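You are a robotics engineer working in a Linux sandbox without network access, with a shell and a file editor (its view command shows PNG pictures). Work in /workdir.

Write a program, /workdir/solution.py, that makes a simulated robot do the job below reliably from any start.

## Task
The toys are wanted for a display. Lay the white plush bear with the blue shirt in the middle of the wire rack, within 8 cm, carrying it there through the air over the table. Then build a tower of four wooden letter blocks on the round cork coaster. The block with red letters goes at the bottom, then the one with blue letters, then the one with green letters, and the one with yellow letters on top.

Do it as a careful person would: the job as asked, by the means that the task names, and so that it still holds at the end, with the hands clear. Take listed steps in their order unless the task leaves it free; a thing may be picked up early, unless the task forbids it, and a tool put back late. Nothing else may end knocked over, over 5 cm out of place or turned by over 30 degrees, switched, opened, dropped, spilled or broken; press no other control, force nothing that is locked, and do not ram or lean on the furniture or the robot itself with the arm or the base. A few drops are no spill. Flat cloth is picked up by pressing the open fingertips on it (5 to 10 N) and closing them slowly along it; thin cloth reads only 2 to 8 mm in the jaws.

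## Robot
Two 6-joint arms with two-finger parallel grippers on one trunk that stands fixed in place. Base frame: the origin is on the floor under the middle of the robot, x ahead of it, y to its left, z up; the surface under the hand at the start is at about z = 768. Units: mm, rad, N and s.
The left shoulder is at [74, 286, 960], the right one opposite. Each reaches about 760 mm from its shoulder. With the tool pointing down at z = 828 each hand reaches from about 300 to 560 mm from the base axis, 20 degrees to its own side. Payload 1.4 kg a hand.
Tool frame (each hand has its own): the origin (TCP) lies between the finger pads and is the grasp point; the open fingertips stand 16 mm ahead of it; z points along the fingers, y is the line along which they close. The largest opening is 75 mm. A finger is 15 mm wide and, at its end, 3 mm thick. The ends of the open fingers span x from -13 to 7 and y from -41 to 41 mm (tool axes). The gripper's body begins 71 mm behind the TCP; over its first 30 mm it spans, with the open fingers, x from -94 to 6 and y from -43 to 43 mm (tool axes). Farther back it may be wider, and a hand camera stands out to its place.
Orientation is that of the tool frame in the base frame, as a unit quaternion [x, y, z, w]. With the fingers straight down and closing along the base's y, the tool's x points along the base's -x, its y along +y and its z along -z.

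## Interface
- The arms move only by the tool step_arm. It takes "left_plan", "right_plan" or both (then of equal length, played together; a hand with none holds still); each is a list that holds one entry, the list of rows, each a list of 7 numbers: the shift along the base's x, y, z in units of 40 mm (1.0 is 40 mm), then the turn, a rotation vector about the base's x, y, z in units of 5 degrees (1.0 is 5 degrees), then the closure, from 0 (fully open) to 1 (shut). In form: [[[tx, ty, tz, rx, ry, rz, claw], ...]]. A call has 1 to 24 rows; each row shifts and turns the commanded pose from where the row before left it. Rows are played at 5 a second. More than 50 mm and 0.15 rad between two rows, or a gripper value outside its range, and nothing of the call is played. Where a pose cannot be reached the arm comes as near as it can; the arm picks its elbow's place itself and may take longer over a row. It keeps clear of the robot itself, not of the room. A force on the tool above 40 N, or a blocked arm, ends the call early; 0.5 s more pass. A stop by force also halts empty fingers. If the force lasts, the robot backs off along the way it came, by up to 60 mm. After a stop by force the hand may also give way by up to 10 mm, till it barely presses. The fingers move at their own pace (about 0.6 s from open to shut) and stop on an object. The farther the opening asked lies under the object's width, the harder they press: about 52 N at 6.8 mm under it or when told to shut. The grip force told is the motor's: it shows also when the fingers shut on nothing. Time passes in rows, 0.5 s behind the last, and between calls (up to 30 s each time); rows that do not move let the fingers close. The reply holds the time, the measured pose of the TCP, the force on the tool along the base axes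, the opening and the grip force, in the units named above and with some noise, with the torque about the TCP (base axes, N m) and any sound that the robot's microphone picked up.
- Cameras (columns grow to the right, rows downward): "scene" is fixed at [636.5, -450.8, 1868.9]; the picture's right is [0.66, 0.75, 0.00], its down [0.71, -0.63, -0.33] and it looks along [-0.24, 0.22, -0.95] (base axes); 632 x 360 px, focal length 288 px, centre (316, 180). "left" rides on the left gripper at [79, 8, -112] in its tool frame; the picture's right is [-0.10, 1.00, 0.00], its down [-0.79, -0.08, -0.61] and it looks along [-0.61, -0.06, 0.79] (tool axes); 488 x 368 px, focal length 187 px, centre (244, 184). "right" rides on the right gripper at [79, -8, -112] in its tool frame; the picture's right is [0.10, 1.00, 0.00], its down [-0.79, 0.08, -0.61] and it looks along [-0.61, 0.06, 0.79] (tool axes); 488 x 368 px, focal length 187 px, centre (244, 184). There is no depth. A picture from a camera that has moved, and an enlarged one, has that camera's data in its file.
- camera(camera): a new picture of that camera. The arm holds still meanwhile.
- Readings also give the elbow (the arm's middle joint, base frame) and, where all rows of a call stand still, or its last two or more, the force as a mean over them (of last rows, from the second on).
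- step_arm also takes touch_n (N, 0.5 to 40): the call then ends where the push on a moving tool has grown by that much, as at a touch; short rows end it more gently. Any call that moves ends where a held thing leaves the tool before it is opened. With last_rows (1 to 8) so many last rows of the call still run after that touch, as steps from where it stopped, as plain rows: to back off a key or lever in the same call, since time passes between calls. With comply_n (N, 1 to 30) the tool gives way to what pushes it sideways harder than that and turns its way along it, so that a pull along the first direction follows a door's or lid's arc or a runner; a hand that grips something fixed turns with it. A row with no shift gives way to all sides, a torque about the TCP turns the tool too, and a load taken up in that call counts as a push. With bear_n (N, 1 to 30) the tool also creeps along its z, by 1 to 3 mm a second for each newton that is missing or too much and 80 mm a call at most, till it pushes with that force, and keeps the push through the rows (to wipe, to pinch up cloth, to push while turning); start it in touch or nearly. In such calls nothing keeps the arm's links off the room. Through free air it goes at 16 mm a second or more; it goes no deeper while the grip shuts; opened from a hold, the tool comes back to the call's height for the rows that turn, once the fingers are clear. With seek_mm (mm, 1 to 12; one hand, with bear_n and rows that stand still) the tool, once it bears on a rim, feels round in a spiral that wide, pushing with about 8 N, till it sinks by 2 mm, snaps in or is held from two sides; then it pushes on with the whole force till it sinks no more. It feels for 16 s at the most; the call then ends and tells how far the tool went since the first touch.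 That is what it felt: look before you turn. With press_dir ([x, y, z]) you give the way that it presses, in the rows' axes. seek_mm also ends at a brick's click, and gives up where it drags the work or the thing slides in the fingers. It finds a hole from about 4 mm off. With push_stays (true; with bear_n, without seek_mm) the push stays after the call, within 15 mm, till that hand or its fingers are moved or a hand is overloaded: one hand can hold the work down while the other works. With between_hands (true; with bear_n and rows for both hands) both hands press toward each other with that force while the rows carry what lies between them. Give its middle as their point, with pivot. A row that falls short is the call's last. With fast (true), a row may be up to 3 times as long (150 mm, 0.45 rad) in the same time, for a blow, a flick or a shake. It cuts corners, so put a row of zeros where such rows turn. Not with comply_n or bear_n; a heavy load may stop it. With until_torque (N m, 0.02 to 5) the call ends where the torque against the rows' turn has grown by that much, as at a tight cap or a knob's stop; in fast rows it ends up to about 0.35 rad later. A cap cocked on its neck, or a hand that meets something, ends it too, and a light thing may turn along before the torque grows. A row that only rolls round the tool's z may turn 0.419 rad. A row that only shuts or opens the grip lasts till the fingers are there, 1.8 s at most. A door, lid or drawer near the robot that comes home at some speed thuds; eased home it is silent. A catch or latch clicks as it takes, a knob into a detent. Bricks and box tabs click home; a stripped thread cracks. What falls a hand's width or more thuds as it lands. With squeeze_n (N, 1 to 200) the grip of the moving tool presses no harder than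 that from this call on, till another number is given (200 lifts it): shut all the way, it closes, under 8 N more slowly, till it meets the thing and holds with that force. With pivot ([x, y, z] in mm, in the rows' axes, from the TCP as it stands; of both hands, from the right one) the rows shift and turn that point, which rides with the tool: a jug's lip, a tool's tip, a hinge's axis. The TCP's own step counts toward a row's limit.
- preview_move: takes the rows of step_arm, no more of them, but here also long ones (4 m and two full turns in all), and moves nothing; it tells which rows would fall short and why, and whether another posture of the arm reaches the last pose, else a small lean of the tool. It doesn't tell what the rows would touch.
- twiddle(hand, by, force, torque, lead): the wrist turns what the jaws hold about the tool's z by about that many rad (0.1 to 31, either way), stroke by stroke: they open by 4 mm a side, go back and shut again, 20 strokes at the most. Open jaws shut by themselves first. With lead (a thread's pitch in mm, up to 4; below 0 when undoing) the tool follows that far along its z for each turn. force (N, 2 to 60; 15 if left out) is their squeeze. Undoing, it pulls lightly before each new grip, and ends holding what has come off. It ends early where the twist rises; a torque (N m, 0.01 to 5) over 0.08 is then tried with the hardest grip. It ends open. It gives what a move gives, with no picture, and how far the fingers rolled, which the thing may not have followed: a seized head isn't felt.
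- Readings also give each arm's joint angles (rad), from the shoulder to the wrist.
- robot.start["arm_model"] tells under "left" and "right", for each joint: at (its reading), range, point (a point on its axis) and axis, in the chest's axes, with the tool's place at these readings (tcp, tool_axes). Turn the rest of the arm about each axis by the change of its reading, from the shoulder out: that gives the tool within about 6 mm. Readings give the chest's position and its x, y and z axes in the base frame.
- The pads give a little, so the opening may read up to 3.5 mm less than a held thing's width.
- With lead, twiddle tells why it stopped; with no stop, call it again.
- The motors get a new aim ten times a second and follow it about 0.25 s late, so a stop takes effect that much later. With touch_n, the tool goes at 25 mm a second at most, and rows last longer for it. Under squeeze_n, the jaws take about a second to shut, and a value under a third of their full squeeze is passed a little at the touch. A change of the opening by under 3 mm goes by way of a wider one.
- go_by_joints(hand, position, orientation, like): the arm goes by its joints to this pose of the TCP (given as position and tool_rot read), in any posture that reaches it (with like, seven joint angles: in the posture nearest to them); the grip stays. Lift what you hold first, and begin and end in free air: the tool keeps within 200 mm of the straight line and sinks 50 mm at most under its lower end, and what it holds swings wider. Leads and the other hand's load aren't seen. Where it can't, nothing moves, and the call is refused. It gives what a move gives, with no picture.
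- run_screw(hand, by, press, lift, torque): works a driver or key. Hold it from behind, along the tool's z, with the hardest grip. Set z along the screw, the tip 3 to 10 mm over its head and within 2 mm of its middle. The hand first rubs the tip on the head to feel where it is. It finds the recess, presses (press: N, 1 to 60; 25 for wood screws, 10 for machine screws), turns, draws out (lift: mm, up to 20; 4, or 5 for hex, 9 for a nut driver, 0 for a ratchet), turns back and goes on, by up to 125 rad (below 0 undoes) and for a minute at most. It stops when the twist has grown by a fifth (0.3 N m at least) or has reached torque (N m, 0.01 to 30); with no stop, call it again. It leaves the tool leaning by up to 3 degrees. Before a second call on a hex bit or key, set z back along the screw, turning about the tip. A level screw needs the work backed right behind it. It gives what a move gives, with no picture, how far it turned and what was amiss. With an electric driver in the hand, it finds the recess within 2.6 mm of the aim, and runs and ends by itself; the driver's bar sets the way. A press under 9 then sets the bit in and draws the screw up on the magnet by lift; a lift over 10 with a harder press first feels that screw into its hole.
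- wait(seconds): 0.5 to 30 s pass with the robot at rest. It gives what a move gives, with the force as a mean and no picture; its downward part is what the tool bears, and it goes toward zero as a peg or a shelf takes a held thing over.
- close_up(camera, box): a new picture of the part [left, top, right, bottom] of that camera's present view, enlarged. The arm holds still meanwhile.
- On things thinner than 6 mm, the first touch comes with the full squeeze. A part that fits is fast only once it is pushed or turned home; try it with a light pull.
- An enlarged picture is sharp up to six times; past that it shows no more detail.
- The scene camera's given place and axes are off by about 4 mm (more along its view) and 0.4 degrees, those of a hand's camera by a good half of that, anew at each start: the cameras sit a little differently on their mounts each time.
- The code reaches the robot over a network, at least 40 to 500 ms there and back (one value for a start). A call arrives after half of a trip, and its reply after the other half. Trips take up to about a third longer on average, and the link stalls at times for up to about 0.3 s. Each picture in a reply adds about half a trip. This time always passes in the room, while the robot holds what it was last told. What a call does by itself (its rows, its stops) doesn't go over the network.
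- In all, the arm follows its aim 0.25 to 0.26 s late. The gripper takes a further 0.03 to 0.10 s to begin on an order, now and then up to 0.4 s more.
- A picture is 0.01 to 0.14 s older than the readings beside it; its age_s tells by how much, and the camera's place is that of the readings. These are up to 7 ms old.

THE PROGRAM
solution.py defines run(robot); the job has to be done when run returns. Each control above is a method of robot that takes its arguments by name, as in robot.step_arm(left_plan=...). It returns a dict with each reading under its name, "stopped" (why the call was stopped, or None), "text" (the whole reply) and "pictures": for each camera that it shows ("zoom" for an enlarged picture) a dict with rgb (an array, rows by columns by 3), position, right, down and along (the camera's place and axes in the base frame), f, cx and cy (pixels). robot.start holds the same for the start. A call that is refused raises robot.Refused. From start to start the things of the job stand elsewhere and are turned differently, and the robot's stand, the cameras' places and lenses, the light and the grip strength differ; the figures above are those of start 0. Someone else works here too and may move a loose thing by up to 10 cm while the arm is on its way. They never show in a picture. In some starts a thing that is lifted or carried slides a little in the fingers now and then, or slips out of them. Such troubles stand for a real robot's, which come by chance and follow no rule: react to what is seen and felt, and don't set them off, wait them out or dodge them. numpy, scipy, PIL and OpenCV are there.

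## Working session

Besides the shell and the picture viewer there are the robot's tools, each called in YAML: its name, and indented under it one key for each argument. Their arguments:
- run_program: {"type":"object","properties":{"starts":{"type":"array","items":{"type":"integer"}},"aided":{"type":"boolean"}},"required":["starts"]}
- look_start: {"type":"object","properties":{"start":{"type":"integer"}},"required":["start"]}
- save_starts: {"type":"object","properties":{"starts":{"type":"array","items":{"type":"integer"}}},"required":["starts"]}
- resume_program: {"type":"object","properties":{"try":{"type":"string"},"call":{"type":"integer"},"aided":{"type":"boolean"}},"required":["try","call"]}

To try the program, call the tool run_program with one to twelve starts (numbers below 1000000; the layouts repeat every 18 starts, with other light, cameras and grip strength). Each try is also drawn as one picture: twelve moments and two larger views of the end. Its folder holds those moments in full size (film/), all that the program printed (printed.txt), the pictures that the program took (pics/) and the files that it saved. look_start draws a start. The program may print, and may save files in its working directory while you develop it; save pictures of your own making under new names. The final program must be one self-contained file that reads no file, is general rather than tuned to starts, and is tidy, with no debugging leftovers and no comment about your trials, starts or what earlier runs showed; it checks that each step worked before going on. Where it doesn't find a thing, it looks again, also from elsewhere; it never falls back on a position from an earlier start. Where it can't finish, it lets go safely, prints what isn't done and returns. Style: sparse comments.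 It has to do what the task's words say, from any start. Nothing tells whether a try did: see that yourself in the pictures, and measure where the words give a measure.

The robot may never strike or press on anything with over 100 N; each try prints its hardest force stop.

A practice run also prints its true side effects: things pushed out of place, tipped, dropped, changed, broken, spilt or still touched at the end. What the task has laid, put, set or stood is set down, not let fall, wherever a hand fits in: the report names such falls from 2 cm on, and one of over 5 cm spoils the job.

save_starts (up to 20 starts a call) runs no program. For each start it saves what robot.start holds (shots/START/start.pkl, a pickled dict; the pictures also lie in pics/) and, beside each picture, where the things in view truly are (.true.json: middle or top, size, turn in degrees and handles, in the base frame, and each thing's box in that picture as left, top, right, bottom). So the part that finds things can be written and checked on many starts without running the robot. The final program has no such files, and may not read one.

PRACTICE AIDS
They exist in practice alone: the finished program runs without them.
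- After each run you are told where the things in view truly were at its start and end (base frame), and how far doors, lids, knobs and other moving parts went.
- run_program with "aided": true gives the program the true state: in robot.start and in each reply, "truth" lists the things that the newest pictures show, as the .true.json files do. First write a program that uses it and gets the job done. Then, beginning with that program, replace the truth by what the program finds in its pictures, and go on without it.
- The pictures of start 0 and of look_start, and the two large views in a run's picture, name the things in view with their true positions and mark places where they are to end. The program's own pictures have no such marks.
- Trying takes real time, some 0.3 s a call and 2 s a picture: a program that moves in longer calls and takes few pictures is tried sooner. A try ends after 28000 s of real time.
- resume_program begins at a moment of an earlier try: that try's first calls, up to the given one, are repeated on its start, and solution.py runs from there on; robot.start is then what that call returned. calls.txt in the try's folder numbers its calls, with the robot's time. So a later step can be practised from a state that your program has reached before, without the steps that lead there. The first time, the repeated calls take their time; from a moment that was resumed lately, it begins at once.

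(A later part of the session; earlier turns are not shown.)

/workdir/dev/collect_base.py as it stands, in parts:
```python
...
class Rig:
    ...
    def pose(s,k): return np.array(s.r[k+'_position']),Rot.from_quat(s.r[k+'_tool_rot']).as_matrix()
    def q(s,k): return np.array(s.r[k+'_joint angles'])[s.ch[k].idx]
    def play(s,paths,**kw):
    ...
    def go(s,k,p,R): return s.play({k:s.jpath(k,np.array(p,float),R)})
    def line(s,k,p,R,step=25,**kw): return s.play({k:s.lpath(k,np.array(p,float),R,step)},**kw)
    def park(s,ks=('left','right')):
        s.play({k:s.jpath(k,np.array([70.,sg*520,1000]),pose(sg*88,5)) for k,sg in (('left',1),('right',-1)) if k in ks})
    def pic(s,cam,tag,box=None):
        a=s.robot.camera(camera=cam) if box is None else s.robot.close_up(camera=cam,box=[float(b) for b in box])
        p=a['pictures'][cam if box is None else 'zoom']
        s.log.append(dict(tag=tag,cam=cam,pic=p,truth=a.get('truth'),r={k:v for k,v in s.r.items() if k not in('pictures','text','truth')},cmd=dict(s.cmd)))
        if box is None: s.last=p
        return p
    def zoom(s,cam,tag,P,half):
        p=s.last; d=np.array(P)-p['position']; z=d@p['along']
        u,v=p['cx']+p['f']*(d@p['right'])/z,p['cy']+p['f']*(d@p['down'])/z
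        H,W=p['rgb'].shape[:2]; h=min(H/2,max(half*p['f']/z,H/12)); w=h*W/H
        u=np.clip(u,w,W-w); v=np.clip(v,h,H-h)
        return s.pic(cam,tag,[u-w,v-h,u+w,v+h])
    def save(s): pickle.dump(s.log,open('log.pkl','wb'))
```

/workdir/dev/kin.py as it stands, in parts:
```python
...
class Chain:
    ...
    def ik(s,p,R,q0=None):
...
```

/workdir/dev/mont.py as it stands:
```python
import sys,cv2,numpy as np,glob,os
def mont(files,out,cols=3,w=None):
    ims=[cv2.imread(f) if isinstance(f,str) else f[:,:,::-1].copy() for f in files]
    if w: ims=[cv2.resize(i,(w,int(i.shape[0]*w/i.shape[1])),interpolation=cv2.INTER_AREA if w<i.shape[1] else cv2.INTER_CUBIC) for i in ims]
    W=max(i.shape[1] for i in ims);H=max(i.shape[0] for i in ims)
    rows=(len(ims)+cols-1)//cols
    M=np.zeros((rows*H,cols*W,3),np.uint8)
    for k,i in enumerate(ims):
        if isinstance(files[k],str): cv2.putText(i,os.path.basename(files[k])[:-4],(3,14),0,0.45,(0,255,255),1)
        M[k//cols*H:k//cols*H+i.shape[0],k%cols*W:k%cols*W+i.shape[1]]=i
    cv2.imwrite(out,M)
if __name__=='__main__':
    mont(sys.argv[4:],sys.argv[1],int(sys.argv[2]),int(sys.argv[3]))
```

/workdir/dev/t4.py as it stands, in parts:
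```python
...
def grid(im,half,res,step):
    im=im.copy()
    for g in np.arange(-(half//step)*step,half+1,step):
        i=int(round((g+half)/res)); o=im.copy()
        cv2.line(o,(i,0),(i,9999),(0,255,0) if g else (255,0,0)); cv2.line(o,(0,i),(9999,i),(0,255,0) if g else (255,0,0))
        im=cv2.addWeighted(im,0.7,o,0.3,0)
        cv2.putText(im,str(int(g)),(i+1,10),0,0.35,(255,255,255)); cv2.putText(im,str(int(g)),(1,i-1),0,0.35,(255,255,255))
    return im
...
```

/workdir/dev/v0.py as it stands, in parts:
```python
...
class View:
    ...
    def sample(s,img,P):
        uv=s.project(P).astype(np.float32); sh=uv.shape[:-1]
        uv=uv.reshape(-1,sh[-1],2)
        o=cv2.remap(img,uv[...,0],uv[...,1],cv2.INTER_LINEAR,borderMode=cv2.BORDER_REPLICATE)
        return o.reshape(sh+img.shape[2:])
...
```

View /workdir/tmp/m.png

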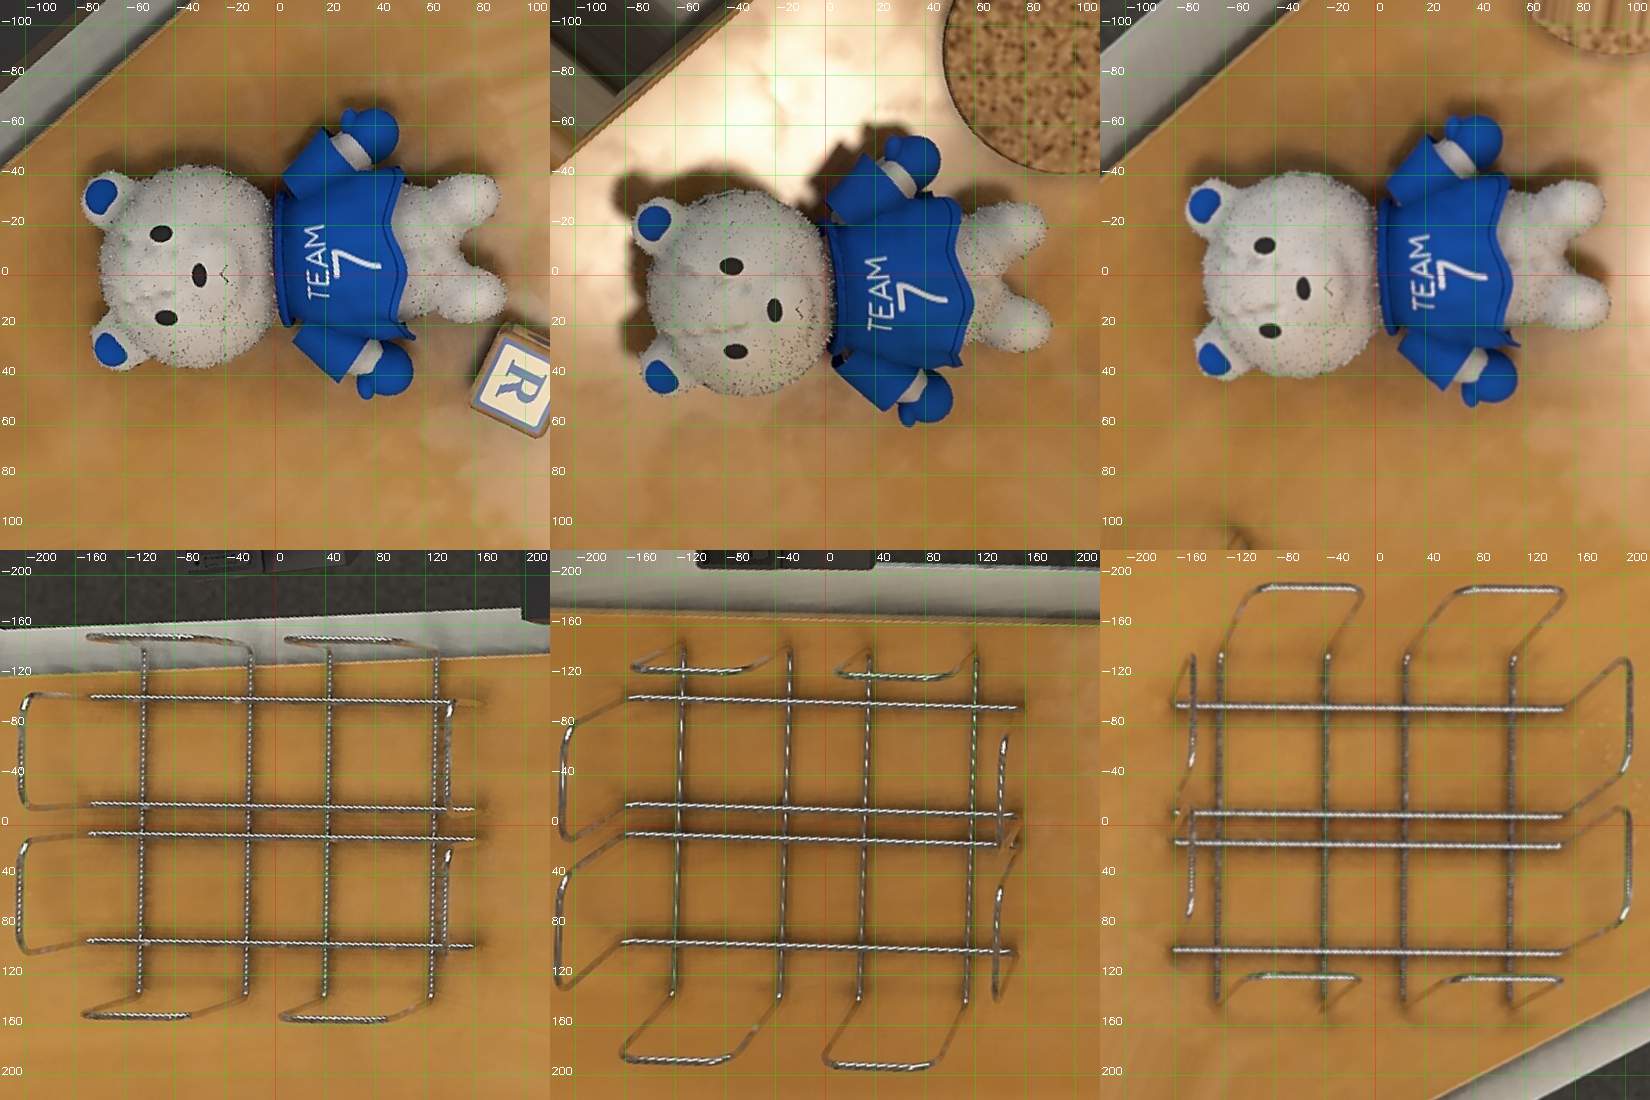

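```bash
cd /workdir; cat > dev/t5.py <<'EOF'
import sys; sys.path.insert(0,'dev')
from t4 import *
L=pickle.load(open(f'runs/004_start1/log.pkl','rb'))
ims=[]
for e in L:
    if e['tag'] in('f','full'): continue
    v=View(e['pic']); p=np.array(e['r']['right_position']); R=Rot.from_quat(e['r']['right_tool_rot']).as_matrix()
    print(e['tag'],p,R.round(2),(v.pos-p)@R)
    g=np.arange(-200,200,0.5)
    ax=1 if e['tag'].startswith('front') else 0
    P=p+(g[None,:,None]-100)*R[:,2]+g[:,None,None]*R[:,ax]
    ims.append(grid(v.sample(v.rgb,P),200,0.5,20))
mont([np.clip(255*(i/255.)**0.7,0,255).astype(np.uint8) for i in ims[:2]],'tmp/m.png',2)
EOF
python3 dev/t5.py
```

```text
front [ 559.6 -197.4 1002.9] [[ 0.01 -0.01  1.  ]
 [ 0.01  1.    0.01]
 [-1.    0.01  0.01]] [-1248.60179981   175.47769619    43.42779807]
side [ 560.2 -198.3 1004.3] [[ 0.   -0.01  1.  ]
 [ 1.    0.01 -0.  ]
 [-0.01  1.    0.01]] [ 157.08030211 1249.75724551   43.27384868]
side2 [ 527.2 -160.7  823.8] [[-0.48  0.3   0.82]
 [ 0.83 -0.14  0.54]
 [ 0.28  0.94 -0.19]] [ 469.80425253 1350.06025397 -144.625741  ]
front half [ 561.4 -199.4  995.3] [[ 0.    0.01  1.  ]
 [ 0.02  1.   -0.01]
 [-1.    0.02  0.  ]] [-1255.0113633    187.11822041    34.9568245 ]
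```

View /workdir/tmp/m.png

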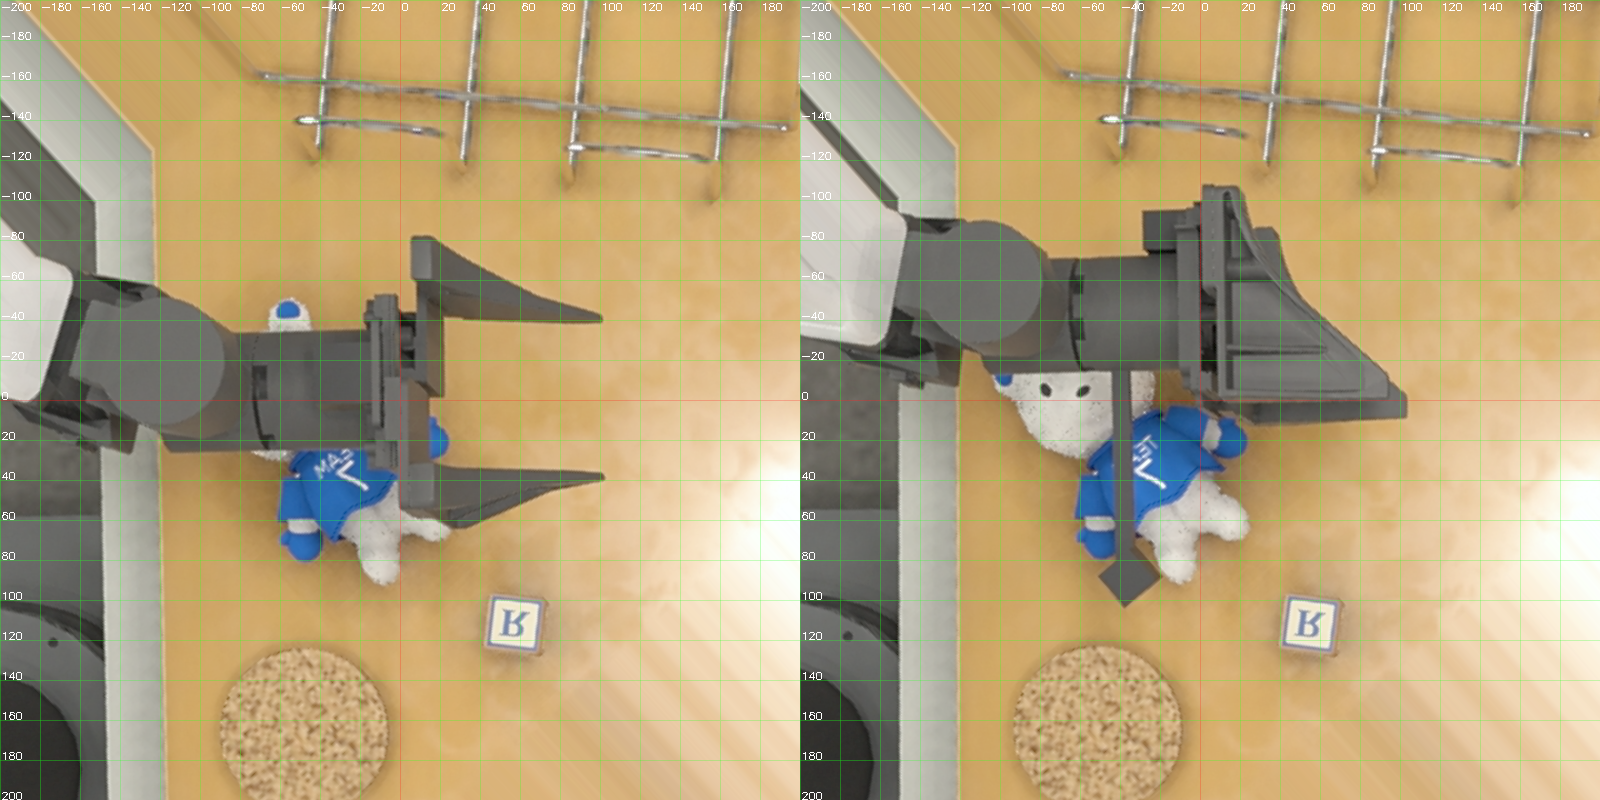

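```bash
cd /workdir; cat > dev/c3.py <<'EOF'
def run(robot):
    g=Rig(robot); k='right'
    g.park(['left'])
    T=[t for t in robot.start['truth'] if 'centre' in t]
    b=np.array([t for t in T if t['name']=='plush toy'][0]['centre'])
    rack=np.array([t for t in robot.start['truth'] if t['name']=='wire rack'][0]['top'])
    def rep(tag):
        p,R=g.pose(k); c=g.ch[k]
        print(tag,'p',p,'cmd-p',g.cmd[k][0]-p,'dq',1000*(c.ik(*g.cmd[k],g.q(k))[0]-c.ik(p,R,g.q(k))[0]),'F',g.r[k+'_force'],g.r[k+'_grip_width'],g.r[k+'_gripper_force'],g.r['stopped'])
    g.pic('scene','f')
    R=pose(49,5); n=b-6*np.array([0.656,0.755,0])
    g.go(k,n+[0,0,130],R); rep('hover'); g.pic(k,'h')
    g.line(k,n+[0,0,60],R); rep('hover'); g.pic(k,'h')
    g.line(k,n+[0,0,0],R,10,touch_n=15); rep('down'); g.pic(k,'h')
    g.claw[k]=1; g.play({k:[g.cmd[k]]*5}); rep('shut'); g.pic(k,'h'); print(g.r['text'])
    g.line(k,n+[0,0,30],R,10); rep('up'); g.pic(k,'h')
    g.line(k,n+[0,0,170],pose(49,15),20); rep('up'); g.pic(k,'h'); g.zoom('scene','s',n+[0,0,150],150) if g.pic('scene','f') else 0
    print(g.log[-1]['truth'][0])
    d=rack[:2]-[60,-300]; az=np.degrees(np.arctan2(d[1],d[0]))
    g.go(k,rack+[0,0,190],pose(az,20)); rep('over'); g.pic(k,'h')
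    g.line(k,rack+[0,0,70],pose(az,8),20); rep('low'); g.pic(k,'h')
    g.line(k,rack+[0,0,15],pose(az,8),4,touch_n=5); rep('touch'); g.pic(k,'h'); print(g.log[-1]['truth'][0])
    g.claw[k]=0; g.play({k:[g.cmd[k]]*5}); rep('open'); g.pic(k,'h'); print(g.log[-1]['truth'][0])
    g.line(k,rack+[0,0,190],pose(az,20),20); rep('up'); g.pic(k,'h')
    g.park([k]); g.pic('scene','f'); g.zoom('scene','s',rack,200);print(g.log[-1]['truth'][0])
    p=np.array([400.,-100,880]); R=pose(20,15)
    g.go(k,p+[0,0,60],R); rep('a')
    for d in [(0,0,-30),(0,0,-20),(0,0,-5),(0,0,-5),(10,0,0),(-10,0,0),(0,10,0),(0,-10,0),(0,0,10),(0,0,-10),(30,0,0),(-30,0,0),(0,30,0),(0,-30,0)]:
        g.line(k,g.cmd[k][0]+d,R); rep(str(d))
    g.save()
EOF
cat dev/kin.py dev/collect_base.py dev/c3.py > solution.py
```

```text
(no output)
```

run_program:
  starts: [0]
  aided: true

```text
start 0: the program ran to its end; ended at 53 s after 44 calls; force stops 0; side effects: none; picture: runs/005_start0/film.png
truly, at the start (base frame, mm): plush toy middle [337.0, -253.0, 797.0]; wire rack top [386.0, -558.0, 778.0], turned -50.0 degrees; letter block middle [256.0, 40.0, 785.0], turned 109.0 degrees; coaster top [285.0, -70.0, 774.0], turned -36.0 degrees; letter block middle [471.0, -187.0, 785.0], turned 33.0 degrees; letter block middle [422.0, 109.0, 785.0], turned 51.0 degrees; letter block middle [416.0, 13.0, 785.0], turned 25.0 degrees; coaster middle [285.0, -70.0, 771.0], turned -36.0 degrees; wire rack middle [386.0, -558.0, 823.0], turned -51.0 degrees
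truly, at the end (base frame, mm): plush toy middle [395.0, -553.0, 807.0]; letter block middle [256.0, 40.0, 785.0], turned 109.0 degrees; coaster top [285.0, -70.0, 774.0], turned -36.0 degrees; letter block middle [471.0, -187.0, 785.0], turned 33.0 degrees; letter block middle [422.0, 109.0, 785.0], turned 51.0 degrees; letter block middle [416.0, 13.0, 785.0], turned 25.0 degrees; coaster middle [285.0, -70.0, 771.0], turned -36.0 degrees; network plug A middle [761.0, -107.0, 774.0], turned 110.0 degrees
': 'plush toy', 'centre': [395.0, -553.0, 807.0], 'corners': [[484.0, -572.0, 794.0], [351.0, -488.0, 801.0], [318.0, -551.0, 824.0], [462.0, -612.0, 818.0]], 'top_z': 847.0}
up p [ 387.5 -559.3  958.7] cmd-p [-1.5  1.3  9.3] dq [  0.42 -25.43   1.93   5.96   0.69   0.65] F [5.2, -3.9, 1.0] 74.5 0.0 None
{'name': 'plush toy', 'centre': [395.0, -553.0, 807.0], 'corners': [[484.0, -572.0, 794.0], [351.0, -488.0, 801.0], [318.0, -550.0, 824.0], [462.0, -612.0, 818.0]], 'top_z': 846.0}
a p [ 398.6 -100.5  941.2] cmd-p [ 1.4  0.5 -1.2] dq [-0.38  5.4  -2.77 -3.36  1.11  1.26] F [-1.5, -0.7, -0.5] 74.5 0.1 None
(0, 0, -30) p [402.3 -97.3 915. ] cmd-p [-2.3 -2.7 -5. ] dq [-1.51  4.65 12.2  -1.58  3.49  0.52] F [2.7, 0.4, 3.2] 74.5 0.0 None
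(0, 0, -20) p [402.  -97.6 893.9] cmd-p [-2.  -2.4 -3.9] dq [-1.44  2.4  11.45 -2.92  3.    0.54] F [3.8, 1.9, 2.1] 74.5 0.1 None
(0, 0, -5) p [401.3 -97.9 889.3] cmd-p [-1.3 -2.1 -4.3] dq [-1.99  7.43  5.66 -0.36  2.17  0.14] F [0.5, 0.4, 0.8] 74.5 0.0 None
(0, 0, -5) p [401.6 -98.  884.7] cmd-p [-1.6 -2.  -4.7] dq [-1.39  7.35  7.45 -2.03  2.34  0.72] F [0.4, 0.8, 3.7] 74.5 0.0 None
(10, 0, 0) p [408.8 -99.8 879. ] cmd-p [ 1.2 -0.2  1. ] dq [ -0.88   3.95 -10.18   7.96   1.66  -3.23] F [-4.1, -1.1, -1.8] 74.5 0.1 None
(-10, 0, 0) p [ 402.  -101.6  874.4] cmd-p [-2.   1.6  5.6] dq [  7.2  -19.28   6.13   2.48   4.26   5.88] F [6.0, 2.1, -0.1] 74.5 0.1 None
(0, 10, 0) p [398.8 -92.  876.6] cmd-p [1.2 2.  3.4] dq [  4.8   -1.4  -11.59   7.35   6.37   5.3 ] F [-2.9, -1.7, -1.1] 74.5 0.0 None
(0, -10, 0) p [399.8 -97.9 875.2] cmd-p [ 0.2 -2.1  4.8] dq [ -2.92 -17.76   7.27   0.18   3.93  -2.2 ] F [4.2, 4.1, 0.1] 74.5 0.0 None
(0, 0, 10) p [396.7 -99.8 881.5] cmd-p [ 3.3 -0.2  8.5] dq [ -3.21 -15.7  -10.63   7.1    2.87  -2.57] F [-1.6, -0.4, -1.8] 74.5 0.0 None
(0, 0, -10) p [401.5 -98.  879.7] cmd-p [-1.5 -2.   0.3] dq [-0.99 -4.93  5.67  3.66  3.04 -1.48] F [2.3, 2.2, 0.4] 74.5 0.0 None
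(30, 0, 0) p [ 430.1 -100.3  880.5] cmd-p [-0.1  0.3 -0.5] dq [ -0.72   7.99 -11.03  11.01  -4.76  -4.07] F [-6.3, -3.1, -0.5] 74.5 0.1 None
(-30, 0, 0) p [ 401.  -101.1  875.5] cmd-p [-1.   1.1  4.5] dq [  4.69 -15.84   5.62  -0.49   3.82   5.42] F [5.4, 2.8, -0.1] 74.5 0.0 None
(0, 30, 0) p [401.  -70.9 881.9] cmd-p [-1.   0.9 -1.9] dq [ 5.56  7.78 -4.73  5.18  7.59  6.57] F [-2.7, -3.6, 0.0] 74.5 0.3 None
(0, -30, 0) p [ 401.4 -100.7  875.6] cmd-p [-1.4  0.7  4.4] dq [  2.68 -17.15   7.99  -1.1   -1.51   0.08] F [6.8, 4.9, -0.4] 74.5 0.1 None
```

```bash
cd /workdir; grep -v '^left_\|^chest' runs/005_start0/printed.txt | cut -c1-250; python3 -c "
import sys; sys.path.insert(0,'dev')
from mont import mont
import pickle
l=pickle.load(open(f'runs/005_start0/log.pkl','rb'))
mont([e['pic']['rgb'][:360,(72 if e['tag']=='s' else 0):][:,:488] for e in l if e['tag'] in 'hs'],'tmp/m.png',4,420)
"
```

```text
hover p [ 334.2 -258.3  929.6] cmd-p [-1.14  0.78 -2.6 ] dq [ 0.13  5.34  4.63 -1.79 -6.82 -4.66] F [3.4, 0.4, 2.1] 74.9 0.0 None
hover p [ 334.3 -258.9  860.4] cmd-p [-1.24  1.37 -3.4 ] dq [ 1.27 13.51 -1.04  0.03 -7.69 -0.97] F [0.5, 0.2, 1.7] 74.9 0.0 None
down p [ 335.  -258.1  800.9] cmd-p [-1.94  0.57 -3.9 ] dq [-0.4  11.18  4.42 -7.38 -6.65 -0.79] F [-0.3, 0.5, 2.1] 74.9 0.0 None
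shut p [ 333.3 -257.3  799.4] cmd-p [-0.24 -0.23 -2.4 ] dq [-1.41  7.95  1.28 -6.12 -1.7  -1.88] F [1.5, 0.3, 2.9] 10.7 46.4 None
t: 14.7
right_position: [333.3, -257.3, 799.4]
right_tool_rot: [-0.414, 0.909, 0.017, 0.041]
right_force: [1.5, 0.3, 2.9]
right_mean force: [-0.07, -0.17, 2.4]
right_ft_torque: [0.01, 0.0, -0.02]
right_grip_width: 10.7
right_gripper_force: 46.4
right_joint angles: [0.22, 0.326, 0.0, 2.208, 0.532, 1.522, -0.634]
right_elbow: [161.9, -275.8, 1207.7]
right joints allow a turn about the tool's z of: [2.793, -1.396]
up p [ 330.5 -258.7  823.8] cmd-p [2.56 1.17 3.2 ] dq [ 0.65 -8.16 -6.08  3.08 -2.56 -0.3 ] F [-1.0, 0.3, -2.3] 10.5 44.2 None
up p [ 330.2 -257.6  963.1] cmd-p [2.86 0.07 3.9 ] dq [ -6.37  -2.89 -12.03   1.97  -9.76  -7.97] F [-0.4, 0.5, -3.0] 10.5 44.3 None
{'name': 'plush toy', 'centre': [334.0, -252.0, 954.0], 'corners': [[404.0, -191.0, 964.0], [361.0, -163.0, 948.0], [265.0, -283.0, 946.0], [329.0, -329.0, 958.0]], 'top_z': 995.0}
over p [ 381.8 -555.5  968. ] cmd-p [ 4.2 -2.5 -0. ] dq [  1.93  10.75 -13.59  -6.37   2.82   7.53] F [-3.2, 2.3, -1.9] 10.2 43.2 None
low p [ 383.6 -557.9  850.7] cmd-p [ 2.4 -0.1 -2.7] dq [ 1.67 12.21 -9.19 -1.42 -3.52  3.16] F [-1.7, 2.7, 0.5] 10.1 42.6 None
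STOP stopped in row 13 (right hand): the force on the tool changed by as much as was asked; the commanded pose now lies on the row's line, as far along as the tool got
touch p [ 386.6 -560.6  815.2] cmd-p [0. 0. 0.] dq [0. 0. 0. 0. 0. 0.] F [-0.3, 0.3, 1.2] 10.1 42.7 stopped in row 13 (right hand): the force on the tool changed by as much as was asked; the commanded pose now lies on the row's line, as far along as 
{'name': 'plush toy', 'centre': [390.0, -558.0, 807.0], 'corners': [[481.0, -579.0, 794.0], [354.0, -490.0, 806.0], [313.0, -558.0, 819.0], [456.0, -625.0, 807.0]], 'top_z': 850.0}
open p [ 386.5 -560.5  815.2] cmd-p [ 0.1 -0.1  0. ] dq [ 0.44 -1.74  2.97 -3.74  1.28  0.33] F [-2.4, 1.8, -0.3] 74.5 0.1 None
{'name': 'plush toy', 'centre': [395.0, -553.0, 807.0], 'corners': [[484.0, -572.0, 794.0], [351.0, -488.0, 801.0], [318.0, -551.0, 824.0], [462.0, -612.0, 818.0]], 'top_z': 847.0}
up p [ 387.5 -559.3  958.7] cmd-p [-1.5  1.3  9.3] dq [  0.42 -25.43   1.93   5.96   0.69   0.65] F [5.2, -3.9, 1.0] 74.5 0.0 None
{'name': 'plush toy', 'centre': [395.0, -553.0, 807.0], 'corners': [[484.0, -572.0, 794.0], [351.0, -488.0, 801.0], [318.0, -550.0, 824.0], [462.0, -612.0, 818.0]], 'top_z': 846.0}
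a p [ 398.6 -100.5  941.2] cmd-p [ 1.4  0.5 -1.2] dq [-0.38  5.4  -2.77 -3.36  1.11  1.26] F [-1.5, -0.7, -0.5] 74.5 0.1 None
(0, 0, -30) p [402.3 -97.3 915. ] cmd-p [-2.3 -2.7 -5. ] dq [-1.51  4.65 12.2  -1.58  3.49  0.52] F [2.7, 0.4, 3.2] 74.5 0.0 None
(0, 0, -20) p [402.  -97.6 893.9] cmd-p [-2.  -2.4 -3.9] dq [-1.44  2.4  11.45 -2.92  3.    0.54] F [3.8, 1.9, 2.1] 74.5 0.1 None
(0, 0, -5) p [401.3 -97.9 889.3] cmd-p [-1.3 -2.1 -4.3] dq [-1.99  7.43  5.66 -0.36  2.17  0.14] F [0.5, 0.4, 0.8] 74.5 0.0 None
(0, 0, -5) p [401.6 -98.  884.7] cmd-p [-1.6 -2.  -4.7] dq [-1.39  7.35  7.45 -2.03  2.34  0.72] F [0.4, 0.8, 3.7] 74.5 0.0 None
(10, 0, 0) p [408.8 -99.8 879. ] cmd-p [ 1.2 -0.2  1. ] dq [ -0.88   3.95 -10.18   7.96   1.66  -3.23] F [-4.1, -1.1, -1.8] 74.5 0.1 None
(-10, 0, 0) p [ 402.  -101.6  874.4] cmd-p [-2.   1.6  5.6] dq [  7.2  -19.28   6.13   2.48   4.26   5.88] F [6.0, 2.1, -0.1] 74.5 0.1 None
(0, 10, 0) p [398.8 -92.  876.6] cmd-p [1.2 2.  3.4] dq [  4.8   -1.4  -11.59   7.35   6.37   5.3 ] F [-2.9, -1.7, -1.1] 74.5 0.0 None
(0, -10, 0) p [399.8 -97.9 875.2] cmd-p [ 0.2 -2.1  4.8] dq [ -2.92 -17.76   7.27   0.18   3.93  -2.2 ] F [4.2, 4.1, 0.1] 74.5 0.0 None
(0, 0, 10) p [396.7 -99.8 881.5] cmd-p [ 3.3 -0.2  8.5] dq [ -3.21 -15.7  -10.63   7.1    2.87  -2.57] F [-1.6, -0.4, -1.8] 74.5 0.0 None
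(0, 0, -10) p [401.5 -98.  879.7] cmd-p [-1.5 -2.   0.3] dq [-0.99 -4.93  5.67  3.66  3.04 -1.48] F [2.3, 2.2, 0.4] 74.5 0.0 None
(30, 0, 0) p [ 430.1 -100.3  880.5] cmd-p [-0.1  0.3 -0.5] dq [ -0.72   7.99 -11.03  11.01  -4.76  -4.07] F [-6.3, -3.1, -0.5] 74.5 0.1 None
(-30, 0, 0) p [ 401.  -101.1  875.5] cmd-p [-1.   1.1  4.5] dq [  4.69 -15.84   5.62  -0.49   3.82   5.42] F [5.4, 2.8, -0.1] 74.5 0.0 None
(0, 30, 0) p [401.  -70.9 881.9] cmd-p [-1.   0.9 -1.9] dq [ 5.56  7.78 -4.73  5.18  7.59  6.57] F [-2.7, -3.6, 0.0] 74.5 0.3 None
(0, -30, 0) p [ 401.4 -100.7  875.6] cmd-p [-1.4  0.7  4.4] dq [  2.68 -17.15   7.99  -1.1   -1.51   0.08] F [6.8, 4.9, -0.4] 74.5 0.1 None
```

View /workdir/tmp/m.png

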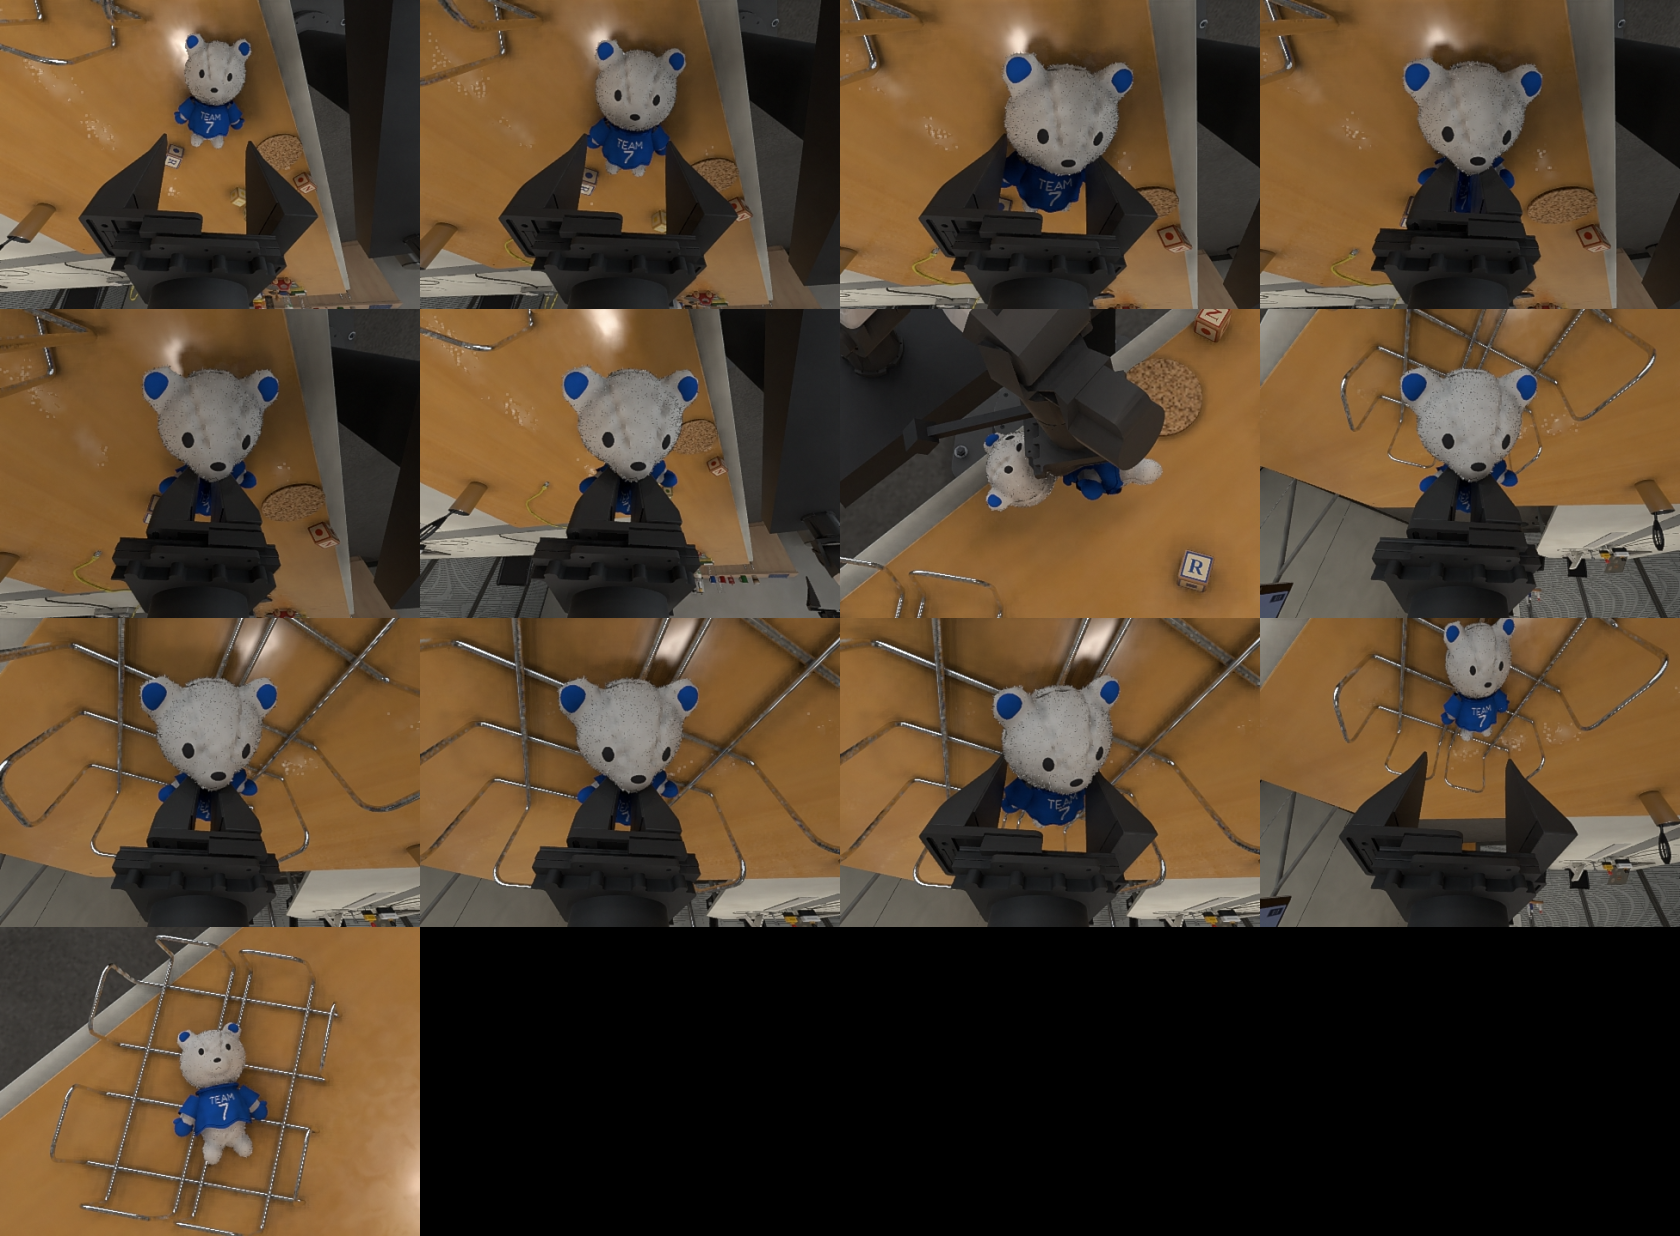

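```bash
cd /workdir; mkdir -p src; cat > src/a_base.py <<'EOF'
"""Lay the plush bear in the wire rack, then stack four letter blocks on the coaster."""
import copy
from dataclasses import dataclass

import cv2
import numpy as np
from scipy.ndimage import gaussian_filter1d, maximum_filter
from scipy.spatial.transform import Rotation

ORDER = ("red", "blue", "green", "yellow")
TABLE = 768.0
UP = np.array([0.0, 0.0, 1.0])

# Shapes of the things, in mm.
SIDE, HALF = 34.0, 17.0
PANEL, FRAME = 12.65, 13.6  # half widths on a block's face: the pale panel, the painted line round it
COASTER_R, COASTER_H = 50.0, 6.0
RACK_FLOOR, RACK_HALF = 10.0, np.array([162.0, 145.0, 56.0])
RACK_WIRES = ((-116, -32, 32, 116), (-97, -12, 12, 97))
NECK_Z = 30.0

# Weights on log(r, g, b) under which a block's paint is darker than its panel and its wood.
INK = {"red": (-0.8, 1, 0), "blue": (1, 0, -0.5), "green": (1.2, -1.3, 0.2), "yellow": (1, -2, 1)}
# log(r, g, b) of the paint less that of the panel.
PAINT = {"red": (-0.25, -1.45, -1.4), "blue": (-1.5, -0.83, -0.1),
         "green": (-1.2, -0.52, -0.92), "yellow": (-0.01, -0.1, -1.25)}


class Setback(Exception):
    """A step did not work out: look again and go on from what is there."""


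# ---------------------------------------------------------------- geometry

def norm(v):
    return float(np.linalg.norm(v))


def rotv(v):
    return cv2.Rodrigues(np.asarray(v, float))[0]


def logr(R):
    return Rotation.from_matrix(R).as_rotvec()


def rotz(a):
    return rotv(a * UP)


def heading(v):
    return float(np.arctan2(v[1], v[0]))


def wrap(a, period=2 * np.pi):
    return (a + period / 2) % period - period / 2


def at_height(p, z):
    return np.array([p[0], p[1], z], float)


def hand_rot(yaw, lean):
    """Fingers down and leaning toward yaw, closing across it."""
    return rotz(yaw) @ rotv([0, -lean, 0]) @ np.diag([-1.0, 1.0, -1.0])


def upright(R):
    """The same cube's axes, named so that z is its upper face."""
    k = int(np.abs(R[2]).argmax())
    z, x = R[:, k] * np.sign(R[2, k]), R[:, (k + 1) % 3]
    return np.column_stack([x, np.cross(z, x), z])


def grid(*axes):
    return np.stack(np.meshgrid(*axes, indexing="ij"), -1).reshape(-1, len(axes))


@dataclass(eq=False)
class Thing:
    p: np.ndarray
    R: np.ndarray
    score: float = 0.0
    colour: str = None

    @property
    def yaw(self):
        return heading(self.R[:, 0])

    def apart(self, other):
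        return norm((self.p - other.p)[:2])


class View:
    """A picture with its camera."""

    def __init__(self, pic):
        self.pos = np.array(pic["position"], float)
        self.R = Rotation.from_matrix(np.column_stack([pic["right"], pic["down"], pic["along"]])).as_matrix()
        self.f, self.c = float(pic["f"]), np.array([pic["cx"], pic["cy"]]) - 0.5
        self.rgb = np.asarray(pic["rgb"])
        self.log = np.log(self.rgb.astype(np.float32) + 20)
        self.size = np.array(self.rgb.shape[1::-1])

    def project(self, P):
        d = (np.asarray(P) - self.pos) @ self.R
        return self.c + self.f * d[..., :2] / np.maximum(d[..., 2:], 1)

    def scale(self, p):
        return self.f / max((p - self.pos) @ self.R[:, 2], 1)

    def shows(self, P, margin=0):
        uv = self.project(P)
        return ((uv >= margin) & (uv <= self.size - 1 - margin)).all(-1)

    def sample(self, img, P):
        uv = self.project(P).astype(np.float32)
        rows = uv.reshape(-1, uv.shape[-2], 2)
        out = cv2.remap(img, rows, None, cv2.INTER_LINEAR, borderMode=cv2.BORDER_REPLICATE)
        return out.reshape(uv.shape[:-1] + img.shape[2:])

    def from_above(self, area, z, res):
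        """The log picture laid on the level z over area (x0, y0, x1, y1), and the place of each pixel."""
        x, y = np.arange(area[0], area[2], res), np.arange(area[1], area[3], res)
        P = np.stack(np.broadcast_arrays(x[None, :], y[:, None], float(z)), -1)
        shrink = self.scale(P.mean((0, 1))) * res
        img = cv2.GaussianBlur(self.log, (0, 0), 0.35 * shrink) if shrink > 1.5 else self.log
        return self.sample(img, P), P

    def onto(self, p, z):
        """Where the line of sight through p meets the level z."""
        return self.pos + (p - self.pos) * (z - self.pos[2]) / (p[2] - self.pos[2])

    def moved(self, about, shift, turn):
        view = copy.copy(self)
        view.pos, view.R = about + shift + turn @ (self.pos - about), turn @ self.R
        return view


def around(p, r):
    return p[0] - r, p[1] - r, p[0] + r, p[1] + r


EOF
cat > dev/c4.py <<'EOF'
def scan(robot,whole,area,res):
    P=np.c_[grid(np.arange(area[0],area[2]+1,20),np.arange(area[1],area[3]+1,20))]; P=np.c_[P,np.full(len(P),TABLE+20)]
    uv=whole.project(P[whole.shows(P)])
    k=float(np.clip(res/whole.scale(P.mean(0)),1,6))
    tile=whole.size/k
    lo,hi=np.maximum(uv.min(0),0),np.minimum(uv.max(0)+1,whole.size)
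    n=np.ceil((hi-lo)/tile).astype(int)
    c=(whole.c-lo)*k
    size=tuple(int(x) for x in (hi-lo)*k)
    def warp(v,**kw):
        s=whole.f*k/v.f
        return cv2.warpAffine(v.rgb,np.array([[s,0,c[0]-s*v.c[0]],[0,s,c[1]-s*v.c[1]]]),size,**kw)
    rgb=warp(whole,flags=cv2.INTER_CUBIC); cnt=0
    for corner in grid(*(np.linspace(lo[i],max(lo[i],hi[i]-tile[i]),n[i]) for i in range(2))):
        corner=np.minimum(corner,whole.size-tile)
        if ((uv>corner)&(uv<corner+tile)).all(1).sum()<4: continue
        a=robot.close_up(camera='scene',box=[float(x) for x in (*corner,*(corner+tile))]); cnt+=1
        warp(View(a['pictures']['zoom']),dst=rgb,flags=cv2.INTER_NEAREST,borderMode=cv2.BORDER_TRANSPARENT)
    print(k,cnt)
    return dict(position=whole.pos,right=whole.R[:,0],down=whole.R[:,1],along=whole.R[:,2],f=whole.f*k,cx=c[0]+.5,cy=c[1]+.5,rgb=rgb)
def run(robot):
    g=Rig(robot); g.park()
    w=View(g.pic('scene','full'))
    T=robot.start['truth']+g.log[-1]['truth']
    g.log.append(dict(tag='blocks',pic=scan(robot,w,(130,-420,670,400),1.1),truth=T))
    g.log.append(dict(tag='rack',pic=scan(robot,w,(130,-900,770,-240),0.7),truth=T))
    g.save()
EOF
cat dev/kin.py dev/collect_base.py src/a_base.py dev/c4.py > solution.py
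```

```text
(no output)
```

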